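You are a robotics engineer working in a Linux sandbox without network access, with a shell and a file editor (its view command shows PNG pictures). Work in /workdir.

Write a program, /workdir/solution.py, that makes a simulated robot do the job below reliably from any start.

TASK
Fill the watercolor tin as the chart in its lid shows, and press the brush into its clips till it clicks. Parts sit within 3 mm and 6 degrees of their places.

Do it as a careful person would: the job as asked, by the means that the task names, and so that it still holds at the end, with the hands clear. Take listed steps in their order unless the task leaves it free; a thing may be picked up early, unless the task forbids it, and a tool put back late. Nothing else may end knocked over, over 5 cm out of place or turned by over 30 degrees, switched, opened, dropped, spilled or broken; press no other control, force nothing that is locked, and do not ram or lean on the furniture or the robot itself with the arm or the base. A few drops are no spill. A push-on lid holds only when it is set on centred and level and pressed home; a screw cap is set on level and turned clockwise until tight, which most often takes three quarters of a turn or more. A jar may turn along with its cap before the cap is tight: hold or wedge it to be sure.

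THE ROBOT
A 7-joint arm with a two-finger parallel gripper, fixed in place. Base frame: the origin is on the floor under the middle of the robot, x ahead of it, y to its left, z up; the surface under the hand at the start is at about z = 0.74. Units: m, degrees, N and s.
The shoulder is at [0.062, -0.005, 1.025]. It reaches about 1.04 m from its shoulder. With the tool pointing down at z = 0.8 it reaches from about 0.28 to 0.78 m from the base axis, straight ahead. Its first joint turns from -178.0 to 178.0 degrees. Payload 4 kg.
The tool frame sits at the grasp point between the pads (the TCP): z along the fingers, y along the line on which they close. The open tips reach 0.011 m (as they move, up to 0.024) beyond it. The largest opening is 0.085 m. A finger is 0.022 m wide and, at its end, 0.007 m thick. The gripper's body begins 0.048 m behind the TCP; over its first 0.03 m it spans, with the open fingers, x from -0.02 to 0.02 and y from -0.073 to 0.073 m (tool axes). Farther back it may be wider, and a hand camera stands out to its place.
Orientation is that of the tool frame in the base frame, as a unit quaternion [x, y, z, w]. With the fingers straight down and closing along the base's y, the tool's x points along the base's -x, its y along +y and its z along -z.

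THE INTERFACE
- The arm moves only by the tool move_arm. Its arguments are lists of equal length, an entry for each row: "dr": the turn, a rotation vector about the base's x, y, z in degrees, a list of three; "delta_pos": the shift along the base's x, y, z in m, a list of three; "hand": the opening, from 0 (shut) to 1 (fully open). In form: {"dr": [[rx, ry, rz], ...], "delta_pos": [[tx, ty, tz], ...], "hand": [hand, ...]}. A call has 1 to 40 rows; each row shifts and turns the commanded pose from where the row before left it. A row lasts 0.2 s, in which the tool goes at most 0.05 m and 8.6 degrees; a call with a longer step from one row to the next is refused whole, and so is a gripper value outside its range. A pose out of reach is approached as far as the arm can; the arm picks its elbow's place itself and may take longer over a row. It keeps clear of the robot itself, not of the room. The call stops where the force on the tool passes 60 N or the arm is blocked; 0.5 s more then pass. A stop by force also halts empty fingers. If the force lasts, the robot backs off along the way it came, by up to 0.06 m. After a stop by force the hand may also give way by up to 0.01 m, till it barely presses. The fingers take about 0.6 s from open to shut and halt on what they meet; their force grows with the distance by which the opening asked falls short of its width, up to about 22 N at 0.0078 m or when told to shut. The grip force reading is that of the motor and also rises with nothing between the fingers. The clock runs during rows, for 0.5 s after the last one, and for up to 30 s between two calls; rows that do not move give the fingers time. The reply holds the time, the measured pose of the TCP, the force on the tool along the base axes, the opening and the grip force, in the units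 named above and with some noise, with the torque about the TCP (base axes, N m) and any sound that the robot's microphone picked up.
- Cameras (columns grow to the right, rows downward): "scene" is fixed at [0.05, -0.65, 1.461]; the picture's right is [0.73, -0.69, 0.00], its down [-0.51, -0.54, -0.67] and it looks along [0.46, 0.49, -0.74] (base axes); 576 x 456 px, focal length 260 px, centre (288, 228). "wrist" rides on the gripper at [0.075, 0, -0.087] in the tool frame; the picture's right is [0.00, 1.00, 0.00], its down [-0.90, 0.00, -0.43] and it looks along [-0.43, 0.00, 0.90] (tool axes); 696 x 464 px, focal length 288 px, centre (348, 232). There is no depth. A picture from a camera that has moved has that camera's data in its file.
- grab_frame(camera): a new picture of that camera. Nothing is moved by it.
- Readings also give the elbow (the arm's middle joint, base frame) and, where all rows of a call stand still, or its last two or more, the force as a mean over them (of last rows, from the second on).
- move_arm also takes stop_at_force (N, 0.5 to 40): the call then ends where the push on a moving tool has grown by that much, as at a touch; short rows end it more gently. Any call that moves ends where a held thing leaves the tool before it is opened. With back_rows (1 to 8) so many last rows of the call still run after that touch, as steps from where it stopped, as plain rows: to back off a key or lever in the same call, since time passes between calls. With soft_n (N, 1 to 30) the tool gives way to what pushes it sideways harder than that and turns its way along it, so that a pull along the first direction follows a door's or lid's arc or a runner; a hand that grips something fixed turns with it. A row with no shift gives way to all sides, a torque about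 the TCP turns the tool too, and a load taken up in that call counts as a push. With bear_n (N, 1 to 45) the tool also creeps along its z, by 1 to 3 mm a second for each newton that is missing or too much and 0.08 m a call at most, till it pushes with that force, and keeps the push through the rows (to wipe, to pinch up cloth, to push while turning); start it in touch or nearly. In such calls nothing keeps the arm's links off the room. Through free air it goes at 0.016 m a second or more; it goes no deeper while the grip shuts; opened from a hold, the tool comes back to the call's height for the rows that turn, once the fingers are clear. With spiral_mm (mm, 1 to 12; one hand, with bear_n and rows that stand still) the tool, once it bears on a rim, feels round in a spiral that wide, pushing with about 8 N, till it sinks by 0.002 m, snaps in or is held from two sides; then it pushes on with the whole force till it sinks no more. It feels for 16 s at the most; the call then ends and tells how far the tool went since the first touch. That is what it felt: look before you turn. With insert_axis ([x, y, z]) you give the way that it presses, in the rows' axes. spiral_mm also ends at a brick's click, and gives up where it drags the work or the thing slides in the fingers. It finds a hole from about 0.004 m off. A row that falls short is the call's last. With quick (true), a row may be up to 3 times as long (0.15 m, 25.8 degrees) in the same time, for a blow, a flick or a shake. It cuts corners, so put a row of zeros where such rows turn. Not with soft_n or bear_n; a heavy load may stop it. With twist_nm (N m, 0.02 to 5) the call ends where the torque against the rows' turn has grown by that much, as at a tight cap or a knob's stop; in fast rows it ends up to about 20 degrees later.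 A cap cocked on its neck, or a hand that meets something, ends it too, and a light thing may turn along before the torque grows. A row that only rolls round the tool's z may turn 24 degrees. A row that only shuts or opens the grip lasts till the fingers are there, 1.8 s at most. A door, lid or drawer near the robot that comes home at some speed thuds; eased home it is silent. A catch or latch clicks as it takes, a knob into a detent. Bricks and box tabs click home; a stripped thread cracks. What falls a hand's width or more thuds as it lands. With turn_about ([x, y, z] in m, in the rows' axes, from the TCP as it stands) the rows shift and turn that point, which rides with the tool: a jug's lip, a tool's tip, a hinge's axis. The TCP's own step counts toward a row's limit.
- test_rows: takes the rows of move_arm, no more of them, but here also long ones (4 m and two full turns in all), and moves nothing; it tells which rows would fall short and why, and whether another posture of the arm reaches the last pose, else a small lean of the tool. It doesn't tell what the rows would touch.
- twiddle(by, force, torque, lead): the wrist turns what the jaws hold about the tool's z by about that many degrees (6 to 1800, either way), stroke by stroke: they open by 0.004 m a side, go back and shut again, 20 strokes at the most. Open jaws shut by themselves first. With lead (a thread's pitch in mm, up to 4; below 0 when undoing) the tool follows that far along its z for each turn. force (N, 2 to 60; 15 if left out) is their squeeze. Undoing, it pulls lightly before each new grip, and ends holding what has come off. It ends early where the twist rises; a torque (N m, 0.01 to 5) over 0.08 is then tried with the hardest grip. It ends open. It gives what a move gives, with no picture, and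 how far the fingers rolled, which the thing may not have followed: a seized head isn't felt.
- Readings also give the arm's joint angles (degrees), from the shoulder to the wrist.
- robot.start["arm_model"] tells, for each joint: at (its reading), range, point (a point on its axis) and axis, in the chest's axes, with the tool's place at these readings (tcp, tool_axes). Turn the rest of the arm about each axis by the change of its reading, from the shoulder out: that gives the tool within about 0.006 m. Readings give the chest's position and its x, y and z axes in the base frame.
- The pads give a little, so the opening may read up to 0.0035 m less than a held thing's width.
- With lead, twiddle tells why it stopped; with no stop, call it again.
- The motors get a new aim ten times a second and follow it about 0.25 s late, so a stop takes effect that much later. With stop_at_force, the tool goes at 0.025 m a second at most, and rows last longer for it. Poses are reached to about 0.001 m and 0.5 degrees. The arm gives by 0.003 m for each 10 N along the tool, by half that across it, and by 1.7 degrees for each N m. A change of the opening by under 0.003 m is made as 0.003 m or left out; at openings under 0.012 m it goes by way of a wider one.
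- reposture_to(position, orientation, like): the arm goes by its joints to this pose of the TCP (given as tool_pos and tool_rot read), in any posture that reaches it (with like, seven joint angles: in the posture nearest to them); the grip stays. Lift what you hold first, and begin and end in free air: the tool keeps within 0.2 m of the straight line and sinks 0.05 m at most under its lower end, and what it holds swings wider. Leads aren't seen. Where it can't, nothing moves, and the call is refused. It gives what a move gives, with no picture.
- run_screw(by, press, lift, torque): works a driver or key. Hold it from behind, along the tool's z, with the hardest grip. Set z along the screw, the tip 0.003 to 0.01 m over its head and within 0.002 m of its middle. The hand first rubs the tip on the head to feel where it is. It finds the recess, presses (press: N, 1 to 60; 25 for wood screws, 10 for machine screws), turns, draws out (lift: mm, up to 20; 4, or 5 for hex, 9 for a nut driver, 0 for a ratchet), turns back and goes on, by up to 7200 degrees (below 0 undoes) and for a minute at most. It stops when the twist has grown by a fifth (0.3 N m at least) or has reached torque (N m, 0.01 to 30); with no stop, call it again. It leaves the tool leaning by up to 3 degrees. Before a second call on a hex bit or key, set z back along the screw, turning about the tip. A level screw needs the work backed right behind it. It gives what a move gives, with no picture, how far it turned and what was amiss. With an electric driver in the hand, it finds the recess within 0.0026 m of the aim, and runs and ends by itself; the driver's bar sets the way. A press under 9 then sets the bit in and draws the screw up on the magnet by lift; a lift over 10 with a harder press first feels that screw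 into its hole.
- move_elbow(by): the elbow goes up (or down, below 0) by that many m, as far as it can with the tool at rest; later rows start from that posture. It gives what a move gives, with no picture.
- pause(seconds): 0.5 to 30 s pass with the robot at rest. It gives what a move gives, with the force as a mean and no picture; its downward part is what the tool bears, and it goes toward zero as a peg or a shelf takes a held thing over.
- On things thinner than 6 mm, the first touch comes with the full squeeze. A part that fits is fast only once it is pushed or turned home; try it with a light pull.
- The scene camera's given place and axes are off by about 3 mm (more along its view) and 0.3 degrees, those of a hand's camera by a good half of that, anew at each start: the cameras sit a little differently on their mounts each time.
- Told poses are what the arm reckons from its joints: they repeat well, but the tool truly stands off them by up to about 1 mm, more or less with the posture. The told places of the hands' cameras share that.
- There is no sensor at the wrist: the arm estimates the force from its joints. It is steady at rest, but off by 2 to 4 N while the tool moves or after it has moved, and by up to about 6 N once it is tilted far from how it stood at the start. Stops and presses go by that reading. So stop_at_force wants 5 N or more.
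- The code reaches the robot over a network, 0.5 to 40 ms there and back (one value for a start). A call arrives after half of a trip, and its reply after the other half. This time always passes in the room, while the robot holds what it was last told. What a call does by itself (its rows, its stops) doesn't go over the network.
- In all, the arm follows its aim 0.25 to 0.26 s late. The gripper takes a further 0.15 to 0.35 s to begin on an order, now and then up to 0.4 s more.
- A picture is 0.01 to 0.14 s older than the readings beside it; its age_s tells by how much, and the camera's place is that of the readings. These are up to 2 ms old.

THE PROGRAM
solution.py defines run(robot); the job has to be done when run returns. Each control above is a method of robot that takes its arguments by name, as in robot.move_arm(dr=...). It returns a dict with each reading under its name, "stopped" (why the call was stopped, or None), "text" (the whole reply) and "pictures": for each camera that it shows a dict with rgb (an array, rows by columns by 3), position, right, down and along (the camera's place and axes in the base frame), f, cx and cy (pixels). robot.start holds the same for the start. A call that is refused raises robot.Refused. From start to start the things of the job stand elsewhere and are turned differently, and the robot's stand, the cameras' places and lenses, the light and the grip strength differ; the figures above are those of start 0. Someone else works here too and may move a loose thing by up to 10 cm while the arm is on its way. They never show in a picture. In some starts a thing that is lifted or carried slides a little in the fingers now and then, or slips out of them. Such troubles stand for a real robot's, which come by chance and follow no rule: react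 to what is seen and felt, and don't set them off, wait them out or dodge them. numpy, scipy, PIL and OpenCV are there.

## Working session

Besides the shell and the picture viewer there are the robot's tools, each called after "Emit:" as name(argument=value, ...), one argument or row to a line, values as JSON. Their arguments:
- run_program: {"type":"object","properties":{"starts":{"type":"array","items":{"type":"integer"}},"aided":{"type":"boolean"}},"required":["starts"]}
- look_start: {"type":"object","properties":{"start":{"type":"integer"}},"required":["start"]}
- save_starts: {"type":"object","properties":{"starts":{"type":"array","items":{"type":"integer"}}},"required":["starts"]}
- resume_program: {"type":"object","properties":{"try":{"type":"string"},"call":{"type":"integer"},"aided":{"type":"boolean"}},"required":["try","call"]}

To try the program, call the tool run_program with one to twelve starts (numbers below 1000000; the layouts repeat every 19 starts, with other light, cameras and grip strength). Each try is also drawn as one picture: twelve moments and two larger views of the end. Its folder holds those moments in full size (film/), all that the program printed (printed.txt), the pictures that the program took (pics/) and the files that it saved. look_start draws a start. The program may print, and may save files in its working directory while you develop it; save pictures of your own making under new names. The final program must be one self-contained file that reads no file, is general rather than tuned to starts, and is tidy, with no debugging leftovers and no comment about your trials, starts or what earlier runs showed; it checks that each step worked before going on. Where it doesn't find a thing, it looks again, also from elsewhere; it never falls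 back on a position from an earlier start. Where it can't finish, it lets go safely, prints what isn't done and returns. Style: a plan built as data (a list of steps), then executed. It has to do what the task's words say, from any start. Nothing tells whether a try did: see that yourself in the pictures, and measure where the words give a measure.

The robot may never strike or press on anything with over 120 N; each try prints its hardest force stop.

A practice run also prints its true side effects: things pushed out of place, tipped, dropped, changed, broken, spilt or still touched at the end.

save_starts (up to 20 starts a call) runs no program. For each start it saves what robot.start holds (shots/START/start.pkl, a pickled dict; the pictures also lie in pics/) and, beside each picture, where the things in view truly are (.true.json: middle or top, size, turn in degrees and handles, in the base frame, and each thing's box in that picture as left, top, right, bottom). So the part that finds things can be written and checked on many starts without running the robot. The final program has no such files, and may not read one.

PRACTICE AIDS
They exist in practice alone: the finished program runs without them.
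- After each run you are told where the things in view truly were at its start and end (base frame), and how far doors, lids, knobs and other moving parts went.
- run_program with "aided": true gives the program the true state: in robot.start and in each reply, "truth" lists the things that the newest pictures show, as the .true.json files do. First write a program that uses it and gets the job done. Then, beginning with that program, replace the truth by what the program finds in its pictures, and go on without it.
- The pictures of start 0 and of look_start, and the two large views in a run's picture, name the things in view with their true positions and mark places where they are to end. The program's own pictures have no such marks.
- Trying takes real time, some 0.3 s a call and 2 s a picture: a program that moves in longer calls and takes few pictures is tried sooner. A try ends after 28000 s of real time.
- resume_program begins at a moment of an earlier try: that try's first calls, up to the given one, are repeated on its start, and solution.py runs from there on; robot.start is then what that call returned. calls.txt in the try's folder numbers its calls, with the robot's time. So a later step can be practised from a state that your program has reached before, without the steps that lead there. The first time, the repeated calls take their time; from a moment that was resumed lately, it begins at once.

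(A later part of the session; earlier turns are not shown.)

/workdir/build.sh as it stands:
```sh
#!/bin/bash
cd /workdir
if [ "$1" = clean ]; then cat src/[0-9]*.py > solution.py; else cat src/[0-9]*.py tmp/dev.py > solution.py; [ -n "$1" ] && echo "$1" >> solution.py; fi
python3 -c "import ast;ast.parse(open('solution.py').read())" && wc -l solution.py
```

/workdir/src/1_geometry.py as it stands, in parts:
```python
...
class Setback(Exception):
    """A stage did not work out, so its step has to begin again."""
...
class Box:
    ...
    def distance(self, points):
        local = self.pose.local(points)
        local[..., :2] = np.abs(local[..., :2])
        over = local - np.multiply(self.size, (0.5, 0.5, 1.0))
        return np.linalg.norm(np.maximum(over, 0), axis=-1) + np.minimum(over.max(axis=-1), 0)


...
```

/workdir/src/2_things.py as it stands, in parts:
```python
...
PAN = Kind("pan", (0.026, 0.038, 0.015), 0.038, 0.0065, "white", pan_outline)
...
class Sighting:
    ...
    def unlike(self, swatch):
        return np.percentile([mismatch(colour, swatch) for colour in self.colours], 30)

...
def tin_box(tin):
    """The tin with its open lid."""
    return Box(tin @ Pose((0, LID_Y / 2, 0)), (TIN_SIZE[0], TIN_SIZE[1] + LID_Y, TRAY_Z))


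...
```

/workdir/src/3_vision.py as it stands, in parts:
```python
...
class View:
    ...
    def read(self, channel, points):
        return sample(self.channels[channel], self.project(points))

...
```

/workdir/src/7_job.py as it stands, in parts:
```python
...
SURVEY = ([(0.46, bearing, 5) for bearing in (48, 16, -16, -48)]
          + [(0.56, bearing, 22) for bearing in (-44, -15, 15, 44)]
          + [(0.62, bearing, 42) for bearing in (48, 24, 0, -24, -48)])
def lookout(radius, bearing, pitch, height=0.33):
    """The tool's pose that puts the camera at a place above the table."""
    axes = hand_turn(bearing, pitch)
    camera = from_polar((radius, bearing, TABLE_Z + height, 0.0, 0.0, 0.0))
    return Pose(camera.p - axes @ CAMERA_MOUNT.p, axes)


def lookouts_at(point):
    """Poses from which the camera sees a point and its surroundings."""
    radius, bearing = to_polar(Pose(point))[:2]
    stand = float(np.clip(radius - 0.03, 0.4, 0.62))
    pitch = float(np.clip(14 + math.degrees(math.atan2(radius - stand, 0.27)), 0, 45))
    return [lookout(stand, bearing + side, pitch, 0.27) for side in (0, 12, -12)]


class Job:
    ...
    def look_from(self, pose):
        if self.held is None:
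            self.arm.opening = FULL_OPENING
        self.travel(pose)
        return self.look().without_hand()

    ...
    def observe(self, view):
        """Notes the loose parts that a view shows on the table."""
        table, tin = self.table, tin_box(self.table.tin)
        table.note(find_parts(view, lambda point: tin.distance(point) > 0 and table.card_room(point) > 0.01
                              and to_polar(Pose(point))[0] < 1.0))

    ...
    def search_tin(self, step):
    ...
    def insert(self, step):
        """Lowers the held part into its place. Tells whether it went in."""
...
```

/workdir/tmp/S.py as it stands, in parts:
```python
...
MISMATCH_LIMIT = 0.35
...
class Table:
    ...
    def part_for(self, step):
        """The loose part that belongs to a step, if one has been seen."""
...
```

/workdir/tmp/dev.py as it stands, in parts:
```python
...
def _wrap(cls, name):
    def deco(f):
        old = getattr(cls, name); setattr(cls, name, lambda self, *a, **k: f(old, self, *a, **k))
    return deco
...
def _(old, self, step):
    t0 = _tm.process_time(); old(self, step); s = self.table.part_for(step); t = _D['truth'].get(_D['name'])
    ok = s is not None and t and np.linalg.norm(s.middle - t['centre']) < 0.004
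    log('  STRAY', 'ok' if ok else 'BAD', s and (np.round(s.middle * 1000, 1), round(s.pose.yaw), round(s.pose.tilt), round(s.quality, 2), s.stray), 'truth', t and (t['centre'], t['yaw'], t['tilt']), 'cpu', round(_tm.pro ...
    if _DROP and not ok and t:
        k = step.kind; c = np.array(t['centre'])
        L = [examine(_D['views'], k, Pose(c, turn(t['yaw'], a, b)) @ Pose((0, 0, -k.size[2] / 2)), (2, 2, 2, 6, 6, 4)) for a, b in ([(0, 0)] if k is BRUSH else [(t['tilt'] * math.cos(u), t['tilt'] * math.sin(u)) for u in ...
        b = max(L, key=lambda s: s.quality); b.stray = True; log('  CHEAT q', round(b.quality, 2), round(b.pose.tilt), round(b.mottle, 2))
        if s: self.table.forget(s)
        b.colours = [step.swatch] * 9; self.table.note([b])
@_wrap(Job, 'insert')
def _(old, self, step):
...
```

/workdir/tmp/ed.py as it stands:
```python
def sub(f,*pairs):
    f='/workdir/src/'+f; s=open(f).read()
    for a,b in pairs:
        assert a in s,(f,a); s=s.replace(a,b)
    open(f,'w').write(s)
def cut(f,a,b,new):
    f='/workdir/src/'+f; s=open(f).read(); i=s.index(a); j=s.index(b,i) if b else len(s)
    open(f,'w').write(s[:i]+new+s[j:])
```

```bash
cd /workdir && cat src/4_*.py src/5_*.py
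```

```text
# ---------------------------------------------------------------- finding things

MAP_PLANE, MAP_SIZE, MAP_PITCH = flat(0.62, 0.08, TABLE_Z + 0.006), (280, 540), 0.003


def calibrate(shots):
    """Takes the table's colour, and the camera's seat from where the open pads appear."""
    still = np.median([picture["rgb"] for picture, _, _ in shots], axis=0)
    grey = np.median(still[:len(still) // 2], axis=(0, 1)) + 1
    picture, tool, gap = shots[0]
    view = View({**picture, "rgb": still}, tool, gap, Calibration(Pose(), grey))
    hand, quality = fit([view], "white", lambda *_: pad_outline(gap), view.tool,
                        (3, 3, 3, 0.25, 0.25, 0.25), (9, 6, 4, 2, 2))
    correction = view.camera.inverse() @ view.tool @ hand.inverse() @ view.camera
    return Calibration(correction if quality > 0.6 else Pose(), grey)


def table_map(views):
    """The table's brightness from above, the median of the views; the bare top reads 0."""
    layers = []
    for view in views:
        laid, seen = view.from_above(view.channels["white"], MAP_PLANE, MAP_SIZE, MAP_PITCH)
        layers.append(np.ma.masked_array(laid - math.log(1.25), ~seen))
    return np.ma.median(np.ma.stack(layers), axis=0).filled(0).astype(np.float32)


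def paint(image, plane, pitch, box, value):
    """Fills a box's footprint in an image that lies on a plane."""
    cells = plane.local(box.corners())[:, :2] / pitch + (np.array(image.shape[::-1]) - 1) / 2
    cv2.fillConvexPoly(image, cv2.convexHull(np.round(cells * 16).astype(np.int32)), value, shift=4)


def find_tin(views, brightness):
    """Matches a sketch of the open tin to the table's map, then fits its edges."""
    patches = [(0, LID_Y / 2, TIN_SIZE[0] + 0.004, TIN_SIZE[1] + LID_Y + 0.004, -0.5),
               (0, 0, *TRAY_SIZE, 0.2), (0, LID_Y, 0.268, 0.126, 0.5)]
    patches += [(x, y, *SWATCH_SIZE, -0.2) for x, y in SWATCHES]
    smooth, size, matches = cv2.GaussianBlur(brightness, (0, 0), 1.5), (141, 141), []
    for yaw in range(0, 360, 4):
        sketch, tin = np.zeros(size, np.float32), flat(0, 0, 0, yaw) @ Pose((0, -LID_Y / 2, 0))
        for x, y, length, width, value in patches:
            paint(sketch, Pose(), MAP_PITCH, Box(tin @ Pose((x, y, 0)), (length, width, 0)), value)
        scores = cv2.matchTemplate(np.pad(smooth, size[0] // 2), sketch, cv2.TM_CCOEFF)
        _, score, _, cell = cv2.minMaxLoc(scores)
        middle = on_plane(MAP_PLANE, MAP_SIZE, MAP_PITCH, *cell)
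        matches.append((score, tin.shifted((middle[0], middle[1], TABLE_Z))))
    guess = max(matches, key=lambda match: match[0])[1]
    return fit(views, "white", tin_outline, guess, (8, 8, 1, 0.2, 0.2, 3), (8, 6, 4, 3, 2))


def find_card(brightness, tin):
    """For each cell of the map, its distance to the white instruction card or to what lies behind it."""
    levels = np.clip(brightness * 100 + 128, 0, 255).astype(np.uint8)
    lid = tin_box(tin)
    paint(levels, MAP_PLANE, MAP_PITCH, Box(lid.pose, np.add(lid.size, 0.012)), 118)
    bright = (levels > cv2.medianBlur(levels, 41) + 14.0) & (brightness > 0.1)
    _, labels, stats, _ = cv2.connectedComponentsWithStats(bright.astype(np.uint8))
    wide = bright & (stats[labels, cv2.CC_STAT_HEIGHT] * MAP_PITCH > 0.1)
    wide[:, :MAP_SIZE[0] // 2] = False
    behind = np.maximum.accumulate(wide, axis=1)
    return cv2.distanceTransform((~behind).astype(np.uint8), cv2.DIST_L2, 5) * MAP_PITCH


def rim_guesses(view, kind):
    """Where a white rim of the kind's size stands out on all four sides."""
    middle, width = view.ground()
    halves, run, stride = ((16, 16), 8, 45) if kind is CUP else ((12, 18), 18, 7.5)
    size, peaks = (int(width / MM),) * 2, []
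    for yaw in np.arange(0, 90, stride):
        plane = flat(middle[0], middle[1], TABLE_Z + kind.size[2], yaw)
        laid, seen = view.from_above(view.channels["white"], plane, size, MM)
        laid[~seen] = 30
        crest = (laid + 2 * cv2.dilate(laid, np.ones((3, 3)))) / 3
        lines = [(cv2.blur(laid, shape), cv2.blur(crest, shape)) for shape in ((1, run), (run, 1))]
        for quarter in (0, 90):
            steps, ridges = [], []
            for axis, (line, top), half in zip((1, 0), lines, halves[::-1] if quarter else halves):
                for sign in (1, -1):
                    on = np.roll(top, sign * half, axis)
                    within, near, far = (np.roll(line, sign * (half + k), axis) for k in (-3, 3, 6))
                    steps.append(np.where(on < 1, on - np.maximum(near, far - 0.1), -1))
                    ridges.append(np.clip(on - within, 0, 0.3))
            step = np.min(steps, axis=0)
            score = np.where(step > 0.12, step + np.mean(ridges, axis=0), 0).astype(np.float32)
            rows, columns = np.nonzero((score > 0) & (score >= cv2.dilate(score, np.ones((15, 15)))))
            peaks += [(score[r, c], flat(*on_plane(plane, size, MM, c, r)[:2], TABLE_Z, yaw + quarter))
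                      for r, c in zip(rows, columns)]
    guesses = []
    for _, pose in sorted(peaks, key=lambda peak: -peak[0]):
        if all(apart(pose, other) > 0.012 for other in guesses):
            guesses.append(pose)
    return guesses


def patches(view, mask, z):
    """The patches of a mask laid out at a height: middle, long and short side in mm, and turn."""
    middle, width = view.ground()
    plane, size = flat(middle[0], middle[1], z), (int(width / MM),) * 2
    laid, seen = view.from_above(mask.astype(np.float32), plane, size, MM)
    _, labels, stats, _ = cv2.connectedComponentsWithStats(((laid > 0.5) & seen).astype(np.uint8), connectivity=4)
    for label, (left, top, across, down, area) in enumerate(stats):
        if label and 200 < area < 4000:
            cells = np.argwhere(labels[top:top + down, left:left + across] == label)[:, ::-1] + (left, top)
            cell, sides, yaw = cv2.minAreaRect(cells.astype(np.float32))
            x, y, _ = on_plane(plane, size, MM, *cell)
            yield x, y, max(sides), min(sides), yaw + 90 * (sides[1] > sides[0])


def sponge_guesses(view):
    """Where a yellow patch has about the sponge's size."""
    return [flat(x, y, TABLE_Z, yaw + k) for level in (0.09, 0.25)
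            for x, y, long, short, yaw in patches(view, view.channels["yellow"] > level, TABLE_Z + 0.012)
            if 32 < long < 65 and 26 < short < 55 for k in range(0, 180, 30)]


def brush_guesses(view):
    """Where a red patch is long and thin. On its rest the brush lies raised."""
    z, handle = TABLE_Z + 0.014, Pose((-np.mean(HANDLE), 0, -0.005))
    return [flat(x, y, z, yaw + flip) @ handle for level in (0.09, 0.25)
            for x, y, long, short, yaw in patches(view, view.channels["red"] > level, z)
            if 120 < long < 195 and 5 < short < 18 for flip in (0, 180)]


def paint_guesses(view):
    """Where an even patch has about the size of a pan's paint; this needs no dark ground."""
    smooth = cv2.GaussianBlur(view.rgb, (0, 0), 0.8)
    rough = cv2.morphologyEx(smooth, cv2.MORPH_GRADIENT, np.ones((3, 3))).mean(axis=2)
    return [flat(x, y, TABLE_Z, yaw + 90) for level in (2, 4)
            for x, y, long, short, yaw in patches(view, rough < level * np.median(rough), TABLE_Z + 0.015)
            if 24 < long < 42 and 13 < short < 28]


GUESSERS = {PAN: lambda view: rim_guesses(view, PAN), CUP: lambda view: rim_guesses(view, CUP),
            SPONGE: sponge_guesses, BRUSH: brush_guesses}


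def examine(views, kind, guess, spread, reaches=(4, 3, 2, 2)):
    """Fits a part near a guess and takes its colour."""
    pose, quality = fit(views, kind.channel, kind.outline, guess, spread, reaches)
    top = pose.carry(grid(np.linspace(-0.008, 0.008, 5), np.linspace(-0.013, 0.013, 7), [kind.size[2]]))
    views = [view for view in views if view.sees(top).all()] or views
    return Sighting(kind, pose, quality, [view.colour(top) for view in views],
                    min(np.std(view.read("white", top)) for view in views))


def plausible(views, seen):
    """A pan is filled with even paint, and a brush has brown bristles at its tip."""
    if seen.kind is PAN:
        return seen.quality > 0.4 and seen.mottle < 0.11
    if seen.kind is BRUSH:
        bristles = seen.pose.carry(grid(np.linspace(0.070, 0.082, 7), [0], [0.005]))
        return seen.quality > 0.6 and max(np.median(view.read("yellow", bristles)) for view in views) > 0.1
    return seen.quality > 0.55


def distinct(sightings):
    """The best sighting of each spot."""
    kept = []
    for seen in sorted(sightings, key=lambda s: -s.quality):
        if all(apart(seen.pose, other.pose) > 0.02 for other in kept):
            kept.append(seen)
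    return kept


def find_parts(view, wanted):
    """The parts that lie on the table at the spots for which `wanted` holds."""
    sightings = [examine([view], kind, guess, (3, 3, 0.7, 0.5, 0.5, 8))
                 for kind, guesser in GUESSERS.items() for guess in guesser(view) if wanted(guess.p)]
    return distinct([seen for seen in sightings if plausible([view], seen)])


def find_strays(views, kind, wanted):
    """The parts of a kind that may lie raised and askew; several views together tell how."""
    sightings, tried = [], []
    for view in views:
        lowered = view.moved(Pose(-UP * TRAY_Z))
        for guess in GUESSERS[kind](lowered) + (paint_guesses(lowered) if kind is PAN else []):
            guess = guess.shifted(UP * TRAY_Z)
            ray = view.camera.p - guess.carry((0, 0, kind.size[2]))
            for rise in (-0.008, 0.0, 0.008):
                start = guess.shifted(ray * rise / ray[2])
                if wanted(start.p) and all(np.linalg.norm(start.p - other.p) > 0.003
                                           or np.linalg.norm(start.turn_to(other)) > 8 for other in tried):
                    tried.append(start)
                    sightings.append(examine(views, kind, start, (4, 4, 4, 10, 10, 10), (7, 5, 4, 3, 2, 2)))
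    return distinct([replace(seen, stray=True) for seen in sightings
                     if plausible(views, seen) and wanted(seen.pose.p) and seen.pose.p[2] > TABLE_Z + 0.002])


def read_chart(views, tin):
    """The colours of the swatches, or None if one of them is in no view."""
    colours = []
    for x, y in SWATCHES:
        patch = tin.carry(grid(np.linspace(-0.008, 0.008, 5) + x, np.linspace(-0.01, 0.01, 5) + y, [CHART_Z]))
        readings = [view.colour(patch) for view in views if view.sees(patch).all()]
        if not readings:
            return None
        colours.append(np.median(readings, axis=0))
    return colours


def mismatch(colour, swatch):
    """How unlike a swatch a pan's paint is. Gloss pales it; shade darkens it and makes it more vivid."""
    glossy = [(swatch ** 2.2 + gloss ** 2.2) ** (1 / 2.2) for gloss in np.linspace(0, 0.7, 8)]
    deepest = min(2.2, swatch.max() / (np.ptp(swatch) + 1e-6))
    vivid = [swatch.max() - k * (swatch.max() - swatch) for k in np.linspace(1, deepest, 5)]
    light = np.linspace(0.58, 1.12, 10)[:, None]
    misses = np.linalg.norm(light[..., None] * np.array(glossy + vivid) - colour, axis=-1)
    return float((misses + 0.6 * np.maximum(0.88 - light, 0)).min())


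# ---------------------------------------------------------------- the arm

SHOULDER = np.array([0.062, -0.005, 1.025])
WRIST_LENGTH = 0.3095
WRIST_REACH = 0.716
TWIST_LIMIT = 150
TOUCH_N = 6


def hand_turn(yaw, pitch=0.0, roll=0.0):
    """Fingers down and the camera's side toward `yaw`; a pitch swings the fingers to that side."""
    return turn(yaw, -pitch, 180 + roll)


def to_polar(pose):
    """Radius, bearing and height about the shoulder, the hand's twist, and its lean as two angles."""
    x, y, _ = pose.p - SHOULDER
    bearing = math.degrees(math.atan2(y, x))
    axes = turn(-bearing) @ pose.R
    lean = least_turn(-UP, axes[:, 2])
    twist = Pose(R=lean.as_matrix().T @ axes).yaw
    return np.r_[math.hypot(x, y), bearing, pose.p[2], twist, lean.as_rotvec(degrees=True)[:2]]


def from_polar(polar):
    radius, bearing, z, twist, *lean = polar
    place = SHOULDER * (1, 1, 0) + turn(bearing) @ (radius, 0.0, z)
    lean = Rotation.from_rotvec([*lean, 0.0], degrees=True).as_matrix()
    return Pose(place, turn(bearing) @ lean @ hand_turn(twist))


def reachable(tool):
    wrist = tool.p - WRIST_LENGTH * tool.R[:, 2]
    return np.linalg.norm(wrist - SHOULDER) <= WRIST_REACH and abs(to_polar(tool)[3]) <= TWIST_LIMIT


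def in_rows(pose_at, stride):
    """Cuts a path, given as a function from 0 to 1, into rows that are short enough."""
    for count in itertools.count(1):
        poses = [pose_at(k / count) for k in range(count + 1)]
        if all(np.linalg.norm(b.p - a.p) <= stride and np.linalg.norm(a.turn_to(b)) <= 8
               for a, b in zip(poses, poses[1:])):
            return poses[1:]


def swing(stops, stride):
    """The rows that swing the tool round the shoulder through some polar poses."""
    return [pose for a, b in zip(stops, stops[1:])
            for pose in in_rows(lambda share: from_polar(a + share * (b - a)), stride)]


def between(a, b, share):
    spin = Rotation.from_rotvec(share * a.turn_to(b), degrees=True).as_matrix()
    return Pose(a.p + share * (b.p - a.p), spin @ a.R)


class Arm:
    """Moves the tool, and keeps track of the pose that it was last told to take."""

    def __init__(self, robot):
        self.robot = robot
        self.heard = ""
        self._read(robot.start)
        self.aim = self.pose
        self.opening = min(self.gap, FULL_OPENING)

    def _read(self, reply):
        self.pose = Pose(reply["tool_pos"], Rotation.from_quat(reply["tool_rot"]).as_matrix())
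        self.gap = reply["finger_gap"]
        self.holds = self.gap > 0.004 and reply["grasp_force"] > 0.7
        self.push = reply["force"][2]
        self.joints = reply["joint angles"]
        self.stopped = reply["stopped"]
        self.heard += str(reply.get("heard") or "")

    def _order(self, control, goal, **arguments):
        try:
            self._read(control(**arguments))
        except self.robot.Refused as refusal:
            raise Setback(f"the robot refused: {refusal}") from refusal
        self.aim = self.pose if self.stopped else goal

    def _send(self, poses, **options):
        for first in range(0, len(poses), 40):
            path = [self.aim] + poses[first:first + 40]
            rows = list(zip(path, path[1:]))
            self._order(self.robot.move_arm, path[-1],
                        dr=[a.turn_to(b).tolist() for a, b in rows],
                        delta_pos=[(b.p - a.p).tolist() for a, b in rows],
                        hand=[self.opening / FULL_OPENING] * len(rows), **options)
            if self.stopped:
                break

    def reposture(self, goal):
        """Goes to a pose with the elbow up and all joints far from their limits."""
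        _, bearing, _, twist, *_ = to_polar(goal).tolist()
        self._order(self.robot.reposture_to, goal, position=goal.p.tolist(),
                    orientation=Rotation.from_matrix(goal.R).as_quat().tolist(),
                    like=[bearing, 20.0, 0.0, 100.0, 0.0, 55.0, twist])

    def polar(self):
        polar, last_joint = to_polar(self.aim), self.joints[6]
        polar[3] = last_joint + wrap(polar[3] - last_joint)
        return polar

    def follow(self, poses):
        """Goes through free air."""
        self._send(poses + poses[-1:])
        if self.stopped:
            raise Setback(f"the arm was stopped: {self.stopped}")
        if np.linalg.norm(self.pose.p - self.aim.p) > 0.008 or np.linalg.norm(self.pose.turn_to(self.aim)) > 4:
            self.aim = self.pose
            raise Setback("the arm fell short")

    def line(self, goal, stride=0.025):
        self.follow(in_rows(lambda share: between(self.aim, goal, share), stride))

    def rise(self, height):
        self.line(self.aim.shifted(UP * height))

    def settle(self, goal, tolerance=0.0003):
        """Goes to a pose close by, and trims away what the arm is off."""
        self.line(goal)
        for _ in range(5):
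            shift, spin = goal.p - self.pose.p, self.pose.turn_to(goal)
            if np.linalg.norm(shift[:2]) < tolerance and abs(shift[2]) < 0.0007 and np.linalg.norm(spin) < 0.7:
                break
            trim = Rotation.from_rotvec(0.6 * spin, degrees=True).as_matrix()
            self.follow([Pose(self.aim.p + 0.55 * shift, trim @ self.aim.R)])
            self.aim = goal

    def lower(self, z):
        """Goes down to a height, or till it touches something. Tells how far above it ended."""
        start = self.aim
        goal = start.shifted(UP * (z - start.p[2]))
        self._send(in_rows(lambda share: between(start, goal, share), 0.004), stop_at_force=TOUCH_N)
        return self.pose.p[2] - z

    def press(self, depth):
        """Bears down on what it touches; the arm gives, so the force grows with the depth."""
        self._send([self.aim.shifted(-UP * depth)])

    def grip(self, opening):
        self.opening = min(max(opening, 0.0), FULL_OPENING)
        self._send([self.aim])

    def picture(self):
        return self.robot.grab_frame(camera="wrist")["pictures"]["wrist"], self.pose, self.gap
```

```bash
cd /workdir && cat src/6_*.py
```

```text
# ---------------------------------------------------------------- the plan

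@dataclass(eq=False)
class Step:
    """One part and the place in the tin where it belongs."""
    name: str
    kind: Kind
    place: Pose
    swatch: np.ndarray = None
    trouble: str = ""


def build_plan(chart):
    """The chart shows the tray as it lies in the lid: its far row is the row at the hinge."""
    plan = []
    for ((x, y), swatch), number in zip(zip(SWATCHES, chart), itertools.cycle(range(1, 7))):
        row, row_y = ("hinge", ROW_Y) if y > LID_Y else ("front", -ROW_Y)
        plan.append(Step(f"pan {number} of the {row} row", PAN, Pose((x, row_y, FLOOR_Z)), swatch))
    return plan + [Step("the sponge", SPONGE, Pose((END_X, -ROW_Y, FLOOR_Z))),
                   Step("the cup", CUP, Pose((END_X, ROW_Y, FLOOR_Z))),
                   Step("the brush", BRUSH, Pose((BRUSH_X, 0.0, CLIP_Z)))]


# ---------------------------------------------------------------- what lies on the table

MISMATCH_LIMIT = 0.35
SAFE_RADIUS = 0.58
CARRY_Z = 0.033
ARM_POINTS = np.concatenate([grid((0.06, 0.10), (-0.045, 0.0, 0.045), (-0.13, -0.075))] + [
    circle(0, 0, z, 0.047, 8)[:, 0] for z in np.linspace(-0.31, -0.10, 6)])


@functools.lru_cache
def hand_points(gap):
    blocks = [grid(np.linspace(x0, x1, 7), np.linspace(y0, y1, 3), np.linspace(z0, z1, 4))
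              for x0, x1, y0, y1, z0, z1 in hand_blocks(gap)]
    return np.concatenate(blocks + [ARM_POINTS])


@dataclass
class Grasp:
    """A way to take a part: turns in degrees, lengths in metres."""
    side: float     # from the part's x to the camera's side of the hand
    pitch: float
    roll: float
    slide: float    # off the part's middle, along the pads
    higher: float
    margin: float   # between each open pad and the part

    def width(self, kind):
        if kind is CUP:
            return kind.size[1]
        return float(np.abs(turn(self.side)[:, 1]) @ kind.size)

    def opening(self, kind):
        return round(self.width(kind) + 2 * self.margin, 3)

    def fits_tin(self, kind):
        """Whether the part can go straight into its place when it is held so."""
        square = kind is CUP or self.side % 180 == 0
        return square and abs(self.pitch) <= 10 and (kind is BRUSH or self.roll == 0)

    def cost(self, kind):
        skew = 0 if kind is CUP else abs(wrap(self.side, 90))
        return (10 * (not self.fits_tin(kind)) + 0.12 * abs(self.pitch) + 0.25 * abs(self.roll) + 0.2 * skew
                + (0.3 * abs(self.slide) + 0.5 * self.higher - 0.4 * self.margin) / MM)

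    def tool(self, seen):
        kind, width = seen.kind, self.width(seen.kind)
        axes = hand_turn(seen.pose.yaw + self.side, self.pitch, self.roll)
        if kind is BRUSH:
            hold = np.array([self.slide, 0.0, tip_reach(width) - kind.size[2] / 2 + kind.tips_at - self.higher])
            return Pose(seen.middle - axes @ hold, axes)
        hold = axes @ (self.slide, 0.0, tip_reach(width) - 0.005)
        sink = max(-(grid((-0.011, 0.011), (-gap / 2 - 0.007, gap / 2 + 0.007), [tip_reach(gap)]) @ axes[2]).min()
                   for gap in (width, self.opening(kind)))
        tips = kind.tips_at if abs(self.pitch) <= 10 and self.roll == 0 else 0.003
        z = seen.middle[2] - kind.size[2] / 2 + tips + self.higher + sink
        return Pose((*(seen.middle - hold)[:2], z), axes)


def grasps(kind):
    if kind is BRUSH:
        turns = itertools.product((0, 180), (0, 6, -6), (0, 8, -8, 16, -16, 24, -24, 32, -32))
    else:
        sides = range(0, 360, 15) if kind is CUP else [
            side + skew for side in (0, 90, 180, 270) for skew in (0, 10, -10, 20, -20)]
        turns = itertools.product(sides, (0, 5, -5, 10, -10, *range(16, 62, 5)), (0, 6, -6))
    return [Grasp(*angles, slide, higher, margin) for angles in turns for slide in (0, 0.005, -0.005)
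            for higher in (0, 0.003) for margin in (0.006, 0.0035)]


class Table:
    """What has been seen on the table, and where that leaves room for the hand."""

    def __init__(self, tin, card, plan):
        self.tin, self.card, self.plan = tin, card, plan
        self.seated = []
        self.loose = []

    def note(self, sightings):
        """Takes in new sightings; a part that lies where it lay keeps its earlier colours."""
        for seen in sightings:
            for old in self.loose:
                if old.kind is seen.kind and apart(old.pose, seen.pose) < 0.012:
                    seen.colours += old.colours
            self.loose = [old for old in self.loose if apart(old.pose, seen.pose) > 0.02] + [seen]

    def forget(self, seen):
        self.loose = [other for other in self.loose if other is not seen]

    def part_for(self, step):
        """The loose part that belongs to a step, if one has been seen."""
        parts = [seen for seen in self.loose if seen.kind is step.kind]
        if step.kind is not PAN or not parts:
            return max(parts, key=lambda seen: seen.quality, default=None)
        steps, limit = [other for other in self.plan if other.kind is PAN and other not in self.seated], MISMATCH_LIMIT
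        costs = np.array([[min(seen.unlike(other.swatch), limit) for seen in parts] for other in steps])
        for row, column in zip(*linear_sum_assignment(costs)):
            if steps[row] is step and costs[row, column] < limit:
                return parts[column]
        return None

    def seated_boxes(self):
        return [Box(self.tin @ step.place, step.kind.size) for step in self.seated]

    def obstacles(self, near, without=None):
        boxes = tin_blocks(self.tin) + self.seated_boxes()
        for seen in self.loose:
            if seen is not without:
                boxes.append(Box(seen.pose, (0.18, 0.03, 0.01)) if seen.kind is BRUSH else seen.box)
        return [box for box in boxes if box.distance(near) < 0.2]

    def card_room(self, points):
        cells = MAP_PLANE.local(points)[..., :2].reshape(-1, 2) / MAP_PITCH + (np.array(MAP_SIZE) - 1) / 2
        return float(sample(self.card, cells, outside=1.0).min())

    def room(self, tool, gap, boxes):
        """How far the hand stays from the boxes and, with a wide margin, from the card."""
        points = tool.carry(hand_points(gap))
        low = points[points[:, 2] < TABLE_Z + 0.045]
        return min([box.distance(low).min() for box in boxes if len(low)] + [self.card_room(points) - 0.012])

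    def choose_grasp(self, step, seen):
        """The plainest grasp that the arm reaches with room to spare, else the roomiest one."""
        kind, boxes = seen.kind, self.obstacles(seen.middle, without=seen)
        bearing = to_polar(seen.pose)[1]

        @functools.cache
        def side_cost(side):
            slope = math.degrees(abs(turn(seen.pose.yaw + side)[:, 1] @ seen.pose.R[:, 2]))
            return 0.008 * abs(wrap(seen.pose.yaw + side - bearing)) + 0.7 * max(slope - 5, 0)

        best, best_room = None, -0.001
        for grasp in sorted(grasps(kind), key=lambda way: way.cost(kind) + side_cost(way.side)):
            tool = grasp.tool(seen)
            if reachable(tool) and (kind is not BRUSH or self.placings(step, held_by(tool, seen))):
                room = self.room(tool, grasp.opening(kind), boxes)
                if room >= 0.002:
                    return grasp
                if room > best_room:
                    best, best_room = grasp, room
        if best is None:
            raise Setback("the hand finds no room at it")
        return best

    def placings(self, step, held):
        """The ways round in which the held part can go into its place, the handiest first."""
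        ways = []
        for flip in (0,) if step.kind is BRUSH else (0, 180):
            place = step.place @ flat(0, 0, 0, flip)
            tool = self.tin @ place @ held.inverse()
            square = abs(held.R[1, 1]) > 0.97 and tool.tilt < 16 and abs(held.p[0]) < 0.013
            if (square or step.kind is BRUSH) and reachable(tool) and self.card_room(tool.carry(ARM_POINTS)) > 0.012:
                ways.append((abs(to_polar(tool)[3]), place))
        return [place for _, place in sorted(ways, key=lambda way: way[0])]

    def free_spot(self, tool, held):
        """The tool's pose for setting the held part down, level and within easy reach."""
        polar, spots = to_polar(tool), []
        for radius, bearing in itertools.product(np.arange(0.36, 0.69, 0.02), range(-48, 49, 3)):
            part = from_polar(np.r_[radius, bearing, polar[2:]]) @ held
            spot = flat(part.p[0], part.p[1], TABLE_Z, part.yaw)
            goal, boxes = spot @ held.inverse(), self.obstacles(spot.p)
            if abs(spot.p[1]) < 0.39 and reachable(goal) and self.card_room(spot.p) > 0.12:
                room = min([box.distance(spot.p) - 0.035 for box in boxes] + [self.room(goal, 0.056, boxes)])
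                spots.append((min(room, 0.015) * 40 - apart(goal, tool), goal))
        if not spots:
            raise Setback("there is no room to set it down")
        return max(spots, key=lambda spot: spot[0])[1]

    def route(self, start, goal, stride):
        """Swings straight to the goal where that keeps clear of the card, else draws the hand in first."""
        end = to_polar(goal)
        path = swing([start, end], stride)
        reach = np.r_[ARM_POINTS, grid([-0.09, 0.0], [-0.075, 0.075], [0.0])]
        room = [self.card_room(pose.carry(reach)) for pose in [from_polar(start)] + path]
        stretch = max(np.linalg.norm(pose.carry((0, 0, -WRIST_LENGTH)) - SHOULDER) for pose in path)
        if min(room) >= min(0.04, room[0], room[-1]) - 0.003 and stretch < WRIST_REACH + 0.008:
            return path
        z = max(start[2], end[2]) + 0.02
        inner = [np.array([min(stop[0], SAFE_RADIUS), stop[1], z, stop[3], 0.0, 0.0]) for stop in (start, end)]
        return swing([start, *inner, end], stride)


def held_by(tool, seen):
    """The part's pose in the tool's frame once the jaws have squared and centred it."""
    axes = least_turn(UP, seen.pose.R[:, 2]).as_matrix() @ turn(tool.yaw) if seen.kind is CUP else seen.pose.R
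    axes, middle = tool.R.T @ axes, tool.local(seen.middle) * (1, 0, 1)
    across = axes[:, np.abs(axes[1, :2]).argmax()]
    axes = least_turn(across, (0.0, np.sign(across[1]), 0.0)).as_matrix() @ axes
    return Pose(middle - axes[:, 2] * seen.kind.size[2] / 2, axes)
```

```bash
cd /workdir && cat src/7_*.py; cat tmp/load.py tmp/ed.py tmp/mm.py
```

```text
# ---------------------------------------------------------------- doing the job

HOVER = 0.07
ATTEMPTS = 5
ROUNDS = 2
SLIDES = [(x, 0, 0) for x in (0, 3, -3, 6, -6)] + [(0, 4, 0), (0, 0, 10), (0, 0, -10)]
NUDGES = [(0, 0), (0, 0), (1.2, 0), (-1.2, 0), (0, 1.2), (0, -1.2)]
SURVEY = ([(0.46, bearing, 5) for bearing in (48, 16, -16, -48)]
          + [(0.56, bearing, 22) for bearing in (-44, -15, 15, 44)]
          + [(0.62, bearing, 42) for bearing in (48, 24, 0, -24, -48)])


def lookout(radius, bearing, pitch, height=0.33):
    """The tool's pose that puts the camera at a place above the table."""
    axes = hand_turn(bearing, pitch)
    camera = from_polar((radius, bearing, TABLE_Z + height, 0.0, 0.0, 0.0))
    return Pose(camera.p - axes @ CAMERA_MOUNT.p, axes)


def lookouts_at(point):
    """Poses from which the camera sees a point and its surroundings."""
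    radius, bearing = to_polar(Pose(point))[:2]
    stand = float(np.clip(radius - 0.03, 0.4, 0.62))
    pitch = float(np.clip(14 + math.degrees(math.atan2(radius - stand, 0.27)), 0, 45))
    return [lookout(stand, bearing + side, pitch, 0.27) for side in (0, 12, -12)]


class Job:
    def __init__(self, robot):
        self.arm = Arm(robot)
        self.calibration = self.table = None
        self.held = None            # the held part's pose in the tool's frame
        self.last_places = {}       # for each step, where its part was last known to be

    # -- looking

    def look(self):
        return View(*self.arm.picture(), self.calibration)

    def travel(self, goal):
        stride = 0.045 if self.held is None else 0.025
        self.arm.follow(self.table.route(self.arm.polar(), goal, stride))

    def look_from(self, pose):
        if self.held is None:
            self.arm.opening = FULL_OPENING
        self.travel(pose)
        return self.look().without_hand()

    def survey(self):
        """Finds the tin, the chart, the card and the loose parts, and makes the plan."""
        self.arm.grip(FULL_OPENING)
        shots = []
        for height in (0.33, 0.37):
            with contextlib.suppress(Setback):
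                self.arm.reposture(lookout(*SURVEY[0], height))
            for stop in SURVEY:
                with contextlib.suppress(Setback):
                    self.arm.follow(swing([self.arm.polar(), to_polar(lookout(*stop, height))], 0.045))
                shots.append(self.arm.picture())
            self.calibration = calibrate(shots)
            views = [View(*shot, self.calibration).without_hand() for shot in shots]
            brightness = table_map(views)
            tin, quality = find_tin(views, brightness)
            chart = read_chart(views, tin)
            if quality > 0.45 and chart is not None:
                self.table = Table(flat(*tin.p[:2], TABLE_Z, tin.yaw), find_card(brightness, tin), build_plan(chart))
                for view in views:
                    self.observe(view)
                return self.table.plan
        raise Setback("the tin and its chart are not to be seen")

    def observe(self, view):
        """Notes the loose parts that a view shows on the table."""
        table, tin = self.table, tin_box(self.table.tin)
        table.note(find_parts(view, lambda point: tin.distance(point) > 0 and table.card_room(point) > 0.01
                              and to_polar(Pose(point))[0] < 1.0))

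    def measure_tin(self, view, covers=()):
        """The tin as this very view shows it, so that the camera's errors cancel; None if it does not."""
        view = view.without(box.corners(0.001) for box in [*self.table.seated_boxes(), *covers])
        tin, quality = fit([view], "white", tin_outline, self.table.tin, (3, 3, 1, 0.3, 0.3, 1), (8, 5, 3, 2, 2))
        return tin if quality > 0.4 else None

    def matched(self, views, covers=()):
        """The views that show the tin, each moved so that they agree on where it is."""
        tins = [self.measure_tin(view, covers) for view in views]
        return [view.moved(self.table.tin @ tin.inverse()) for view, tin in zip(views, tins) if tin is not None]

    def survey_tin(self):
        """Looks at the tray and the lid from several sides, and finds the tin anew in case it was moved."""
        table = self.table
        views = [self.look_from(pose) for y in (0, LID_Y) for pose in lookouts_at(table.tin.carry((0, y, 0)))]
        bare = [view.without(box.corners(0.001) for box in table.seated_boxes()) for view in views]
        tin, quality = find_tin(views, table_map(views))
        tin, quality = fit(bare, "white", tin_outline, tin, (3, 3, 1, 0.2, 0.2, 1))
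        if quality > 0.4:
            table.tin = flat(*tin.p[:2], TABLE_Z, tin.yaw)
        return self.matched(views)

    def search_tin(self, step):
        table, views = self.table, self.survey_tin()
        for view in views:
            self.observe(view)
        tin, seated = tin_box(table.tin), [box.pose for box in table.seated_boxes()]
        table.note(seen for seen in find_strays(views, step.kind, lambda point: tin.distance(point) < 0.025 and all(
            np.linalg.norm(point - pose.p) > 0.011 for pose in seated))
            if step.kind is not PAN or seen.unlike(step.swatch) < MISMATCH_LIMIT)

    def search(self, step):
        """Looks for a step's part: where it was last, on the tin, and then all over the table."""
        table, place = self.table, self.last_places.get(step)
        places = [None] + [lookout(*stop) for stop in SURVEY]
        if place is not None:
            nearby = lookouts_at(place)
            places[1 if tin_box(table.tin).distance(place * (1, 1, 0)) < 0.03 else 0:0] = nearby
        for pose in places:
            if pose is None:
                self.search_tin(step)
            else:
                self.observe(self.look_from(pose))
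            if table.part_for(step) is not None:
                return
        raise Setback("it is not to be found")

    def measure_held(self, view, kind):
        """Looks how the part sits between the pads; the further it seems to have slid, the better it must fit."""
        self.check_grip()
        pivot = view.tool @ Pose(self.held.carry((0, 0, kind.size[2] / 2)))
        taken = view.tool @ self.held
        spread = np.r_[np.abs(self.held.R.T) @ (1.2, 0.3, 1.6), np.abs(self.held.R.T) @ (0.4, 1.5, 0.8)]

        def merit(seen):
            slid = pivot.local(seen.middle) / (1.5 * MM, 1.5 * MM, 3 * MM)
            return seen.quality - min(0.01 * (slid @ slid + np.sum((taken.turn_to(seen.pose) / 3) ** 2)), 0.2)

        slides = [Pose((x * MM, 0, z * MM), turn(pitch=pitch)) for x, z, pitch in SLIDES]
        best = max((examine([view], kind, pivot @ slide @ pivot.inverse() @ taken, spread, (6, 4, 3, 2))
                    for slide in slides), key=merit)
        if best.quality > 0.4:
            self.held = view.tool.inverse() @ best.pose

    def in_place(self, step, views):
        """Whether the views show the step's part down in its place."""
        kind, place = step.kind, self.table.tin @ step.place

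        def above_tray(view, pose):
            edges = kind.outline(view, pose)
            return edges[edges[:, 0, 2] > TRAY_Z - FLOOR_Z + 0.002]

        seen = examine(views, replace(kind, outline=above_tray), place, (2, 2, 3, 4, 4, 4))
        off, middle = place.inverse() @ seen.pose, place.local(seen.middle) - UP * kind.size[2] / 2
        return (seen.quality > 0.4 and np.linalg.norm(middle[:2]) < 0.0025 and abs(middle[2]) < 0.0025
                and off.tilt < 6.5 and (kind is CUP or abs(off.yaw) < 6)
                and (kind is not PAN or seen.unlike(step.swatch) < MISMATCH_LIMIT))

    # -- handling

    def check_grip(self):
        if not self.arm.holds:
            raise Setback("it is not between the fingers")

    def approach(self, step):
        """Brings the open hand over the step's part, and makes sure that it lies there."""
        table = self.table
        for _ in range(5):
            if table.part_for(step) is None:
                self.search(step)
            seen = table.part_for(step)
            self.last_places[step] = seen.middle
            grasp = table.choose_grasp(step, seen)
            self.arm.opening = max(grasp.opening(step.kind), 0.056)
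            self.travel(grasp.tool(seen).shifted(UP * HOVER))
            if seen.stray:
                return seen
            self.observe(self.look().without_hand())
            table.forget(seen)
            fresh = table.part_for(step)
            if fresh is not None and apart(fresh.pose, seen.pose) < 0.01:
                return fresh
        raise Setback("it does not stay where it is seen")

    def pick(self, step):
        arm, kind = self.arm, step.kind
        seen = self.approach(step)
        grasp = self.table.choose_grasp(step, seen)
        self.table.forget(seen)
        tool = grasp.tool(seen)
        arm.opening = grasp.opening(kind)
        self.travel(tool.shifted(UP * HOVER))
        arm.settle(tool.shifted(UP * 0.025), 0.0006)
        if arm.lower(tool.p[2]) > 0.003:
            raise Setback("a finger came down on something")
        held = held_by(arm.pose, seen)
        arm.grip(float(np.abs(held.R[1]) @ kind.size) - kind.squeeze)
        self.check_grip()
        self.held = held
        arm.rise(max(TABLE_Z + CARRY_Z - seen.pose.p[2], 0.02))

    def release(self, step):
        arm = self.arm
        width = max(arm.gap, float(np.abs(self.held.R[1]) @ step.kind.size))
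        self.last_places[step], self.held = (arm.pose @ self.held).p, None
        arm.grip(width + 0.007)
        arm.rise(HOVER)

    def set_aside(self, step):
        """Sets the held part down where it can be taken again from straight above."""
        self.travel(self.table.free_spot(self.arm.aim, self.held).shifted(UP * CARRY_Z))
        self.measure_held(self.look(), step.kind)
        part = self.arm.pose @ self.held
        spot = flat(part.p[0], part.p[1], TABLE_Z, part.yaw)
        goal = spot @ self.held.inverse()
        self.arm.line(goal.shifted(UP * 0.02))
        self.arm.lower(goal.p[2] - 0.0005)
        self.release(step)
        self.table.note([Sighting(step.kind, spot, colours=[step.swatch] if step.kind is PAN else [])])

    def insert(self, step):
        """Lowers the held part into its place. Tells whether it went in."""
        arm, table, lift = self.arm, self.table, UP * (CARRY_Z - step.place.p[2])
        place = table.placings(step, self.held)[0]
        self.travel((table.tin @ place @ self.held.inverse()).shifted(lift))
        for x, y in NUDGES:
            view = self.look()
            self.measure_held(view, step.kind)
            if not table.placings(step, self.held):
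                return False
            tin = self.measure_tin(view.without_hand(), [Box(view.tool @ self.held, step.kind.size)])
            if tin is None:
                self.survey_tin()
                return False
            goal = tin @ place @ Pose((x * MM, y * MM, 0)) @ self.held.inverse()
            arm.settle(goal.shifted(lift))
            if arm.lower(goal.p[2]) < 0.004:
                return True
            arm.line(goal.shifted(lift))
        return False

    def check_seat(self, step):
        """Looks at the released part from above and from the other row."""
        table = self.table
        views = [self.look().without_hand()]
        self.travel(self.arm.aim.shifted(table.tin.R @ (0.0, -1.8 * step.place.p[1], 0.0)))
        views = self.matched(views + [self.look().without_hand()], [Box(table.tin @ step.place, step.kind.size)])
        if not (views and self.in_place(step, views)):
            raise Setback("it does not sit in its place")

    @property
    def clicked(self):
        return "snap" in self.arm.heard or "click" in self.arm.heard

    def press_till_click(self, most_n):
        arm, rest = self.arm, self.arm.push
        for _ in range(14):
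            if self.clicked or arm.push - rest > most_n:
                break
            arm.press(0.0015)

    def click_in(self, step):
        """Presses the held brush home; if it slides in the grip, the shut fingers press on top of it."""
        arm, seat = self.arm, self.arm.aim
        self.press_till_click(16)
        arm.press(arm.aim.p[2] - seat.p[2])
        self.release(step)
        if not self.clicked:
            arm.grip(0.0)
            arm.line(seat.shifted(UP * 0.025))
            arm.lower(TABLE_Z + CLIP_Z + BRUSH.size[2] + tip_reach(0.0) - 0.003)
            self.press_till_click(30)
            arm.line(seat.shifted(UP * HOVER))
        if not self.clicked:
            raise Setback("it does not click")

    def attempt(self, step):
        for _ in range(3):
            self.pick(step)
            self.arm.heard = ""
            if self.table.placings(step, self.held) and self.insert(step):
                break
            self.set_aside(step)
        else:
            raise Setback("it does not go into its place")
        if step.kind is BRUSH:
            self.click_in(step)
        else:
            self.release(step)
            self.check_seat(step)

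    def recover(self, step):
        """Leaves the hand empty and clear of the table, whatever went wrong."""
        arm = self.arm
        with contextlib.suppress(Setback):
            if self.held is not None and arm.holds:
                arm.rise(max(TABLE_Z + CARRY_Z - (arm.pose @ self.held).p[2], 0.0))
                self.set_aside(step)
        with contextlib.suppress(Setback):
            if self.held is not None:
                self.last_places[step], self.held = (arm.pose @ self.held).p, None
                if arm.holds:
                    arm.lower(arm.pose.p[2] - (self.last_places[step][2] - TABLE_Z))
            arm.grip(arm.gap + 0.007)
            arm.rise(max(TABLE_Z + 0.1 - arm.pose.p[2], 0.0))
        if abs(arm.joints[2]) > 50:
            home = lookout(0.46, to_polar(arm.pose)[1], 5)
            with contextlib.suppress(Setback):
                self.travel(home)
            with contextlib.suppress(Setback):
                arm.reposture(home)

    def carry_out(self, step):
        """Does a step, beginning again after each setback."""
        for _ in range(ATTEMPTS):
            try:
                self.attempt(step)
            except Setback as setback:
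                step.trouble = str(setback)
                self.recover(step)
            else:
                self.table.seated.append(step)
                return

    def inspect(self):
        """Checks all wells once more. The brush is left as it is: it has clicked or it has not."""
        table, views = self.table, self.survey_tin()
        for step in table.plan:
            if views and step.kind is not BRUSH and self.in_place(step, views) != (step in table.seated):
                if step in table.seated:
                    table.seated.remove(step)
                    step.trouble = "it does not sit in its place"
                else:
                    table.seated.append(step)

    def execute(self, plan):
        """Fills the wells and mends what an inspection finds amiss, then does the same with the brush as well."""
        for steps in (plan[:-1], plan):
            for _ in range(ROUNDS):
                for step in steps:
                    if step not in self.table.seated:
                        self.carry_out(step)
                with contextlib.suppress(Setback):
                    self.inspect()
                if all(step in self.table.seated for step in steps):
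                    break
        return [step for step in plan if step not in self.table.seated]


def run(robot):
    job = Job(robot)
    try:
        plan = job.survey()
    except Setback as setback:
        print(f"Nothing is done: {setback}.")
        return
    for step in job.execute(plan):
        print(f"Not done: {step.name}; {step.trouble}.")
import glob,pickle,json,numpy as np,cv2
def source(): return ''.join(open(f).read() for f in sorted(glob.glob('/workdir/src/[0-9]*.py')))
import sys,types
S=types.ModuleType('S'); sys.modules['S']=S; open('/workdir/tmp/S.py','w').write(source()); exec(compile(source(),'/workdir/tmp/S.py','exec'),S.__dict__)
def pic(f):
    o=pickle.load(open(f,'rb')); return o['pictures']['wrist'],o.get('gap',o.get('finger_gap',0.0852))
def truth(st):
    d={}
    for cam in ['scene','wrist']:
        for x in json.load(open(f'/workdir/shots/{st}/pics/000_{cam}.true.json'))['things']: d[x['name']]=x
    return d
def canvas(v,k=2,mask=True):
    im=np.clip(v.rgb*150,0,255).astype(np.uint8)
    if mask:
        e=cv2.morphologyEx(v.hidden,cv2.MORPH_GRADIENT,np.ones((2,2)))>0; im[e]=(255,0,255)
    return cv2.resize(im,None,fx=k,fy=k,interpolation=cv2.INTER_CUBIC)
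def draw(im,v,outline,pose,k=2,col=(0,255,0),ticks=True):
    P=pose.carry(outline[:,0]); px=v.project(P); al=v.project(P+1e-4*outline[:,1]@pose.R.T)-px; al/=np.linalg.norm(al,axis=1,keepdims=True)+1e-12
    ac=np.c_[al[:,1],-al[:,0]]
    for p,a in zip(px,ac):
        q=(p+.5)*k-.5
        if not np.all(np.abs(q)<5000): continue
        cv2.circle(im,tuple(np.round(q*16).astype(int)),12,col,-1,cv2.LINE_AA,4)
        if ticks: cv2.line(im,tuple(np.round(q*16).astype(int)),tuple(np.round((q+a*5)*16).astype(int)),col,1,cv2.LINE_AA,4)
def save(f,im):
    from PIL import Image; Image.fromarray(im).save(f)
def tpose(t,h):
    return None
SETS={int(r.split('start')[1]):r for r in sorted(glob.glob('/workdir/runs/00[46]_start*'))}
def told(p): 
    R=S.Rotation.from_matrix(np.c_[p['right'],p['down'],p['along']]).as_matrix(); return S.Pose(p['position'],R)@S.CAMERA_MOUNT.inverse()
def survey(st):
    shots=[(p,told(p),0.0851) for p in [pic(f)[0] for f in sorted(glob.glob(SETS[st]+'/sv*.pkl'))]]
    c=S.calibrate(shots); return [S.View(p,t,g,c).without_hand() for p,t,g in shots],c
def struth(st):
    d=truth(st)
    for f in sorted(glob.glob(SETS[st]+'/sv*.pkl')):
        for x in pickle.load(open(f,'rb')).get('truth',[]): d[x['name']]=x
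    return d
np.set_printoptions(suppress=True,linewidth=200)

def kind_of(n): return S.PAN if n.endswith('pan') else S.SPONGE if 'sponge' in n else S.CUP if 'cup' in n else S.BRUSH if 'brush' in n and 'rest' not in n else None
def recs(run):
    d=pickle.load(open(f'/workdir/runs/{run}/rec.pkl','rb')); cal=S.Calibration(S.Pose(*d['cal'][:2]),d['cal'][2])
    for r in d['rec']: r['cal']=cal; r['chart']=d['chart']; r['run']=run
    return d['rec']
def rview(r):
    p=dict(r['pic']); p['rgb']=cv2.imdecode(p['rgb'],1); return S.View(p,S.Pose(*r['tool']),r['gap'],r['cal'])
def tpose(t):
    return S.flat(t['centre'][0],t['centre'][1],t['centre'][2]-t['size'][2]/2,t.get('yaw',0))
NAMES=[n + ' watercolor pan' for n in 'white yellow orange red pink purple blue teal green brown grey black'.split()] + ['yellow lifting sponge', 'small mixing cup', 'watercolor brush']
def sub(f,*pairs):
    f='/workdir/src/'+f; s=open(f).read()
    for a,b in pairs:
        assert a in s,(f,a); s=s.replace(a,b)
    open(f,'w').write(s)
def cut(f,a,b,new):
    f='/workdir/src/'+f; s=open(f).read(); i=s.index(a); j=s.index(b,i) if b else len(s)
    open(f,'w').write(s[:i]+new+s[j:])
import sys,pickle,numpy as np,cv2
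from PIL import Image
out=sys.argv[1]; nc=int(sys.argv[2]); ims=[]
for f in sys.argv[3:]:
    im=(pickle.load(open(f,'rb'))['pictures'].popitem()[1]['rgb'] if f.endswith('pkl') else np.array(Image.open(f).convert('RGB'))).copy()
    cv2.putText(im,f.split('/')[-1][:9],(5,20),0,0.6,(0,255,0),2); ims.append(im)
H=max(i.shape[0] for i in ims);W=max(i.shape[1] for i in ims)
ims=[np.pad(i,((0,H-i.shape[0]),(0,W-i.shape[1]),(0,0))) for i in ims]
while len(ims)%nc: ims.append(ims[0]*0)
Image.fromarray(np.vstack([np.hstack(ims[k:k+nc]) for k in range(0,len(ims),nc)])).save(out)
```

```bash
cd /workdir && python3 - <<'E'
import sys; sys.path.insert(0,'tmp')
from ed import *
cut('7_job.py','    def search(self, step):','    def measure_held','''    def search_from(self, poses, step):
        for pose in poses:
            self.observe(self.look_from(pose))
            if self.table.part_for(step) is not None:
                return True
        return False

    def search(self, step):
        """Looks for a step's part where it was last, on the tin, and then all over the table."""
        place = self.last_places.get(step)
        on_table = place is not None and tin_box(self.table.tin).distance(place * (1, 1, 0)) > 0.03
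        if not (on_table and self.search_from(lookouts_at(place), step) or self.search_tin(step)
                or self.search_from([lookout(*stop) for stop in SURVEY], step)):
            raise Setback("it is not to be found")

''')
sub('7_job.py',('''            if step.kind is not PAN or seen.unlike(step.swatch) < MISMATCH_LIMIT)
''','''            if step.kind is not PAN or seen.unlike(step.swatch) < MISMATCH_LIMIT)
        return table.part_for(step) is not None
'''))
s=open('tmp/dev.py').read()
s=s.replace("t0 = _tm.process_time(); old(self, step); s =","t0 = _tm.process_time(); r = old(self, step); s =")
i=s.index("    if _DROP and not ok and t:"); j=s.index("@_wrap(Job, 'insert')")
s=s[:i]+"    return r\n"+s[j:]
open('tmp/dev.py','w').write(s)
E
./build.sh
```

```text
1484 solution.py
```

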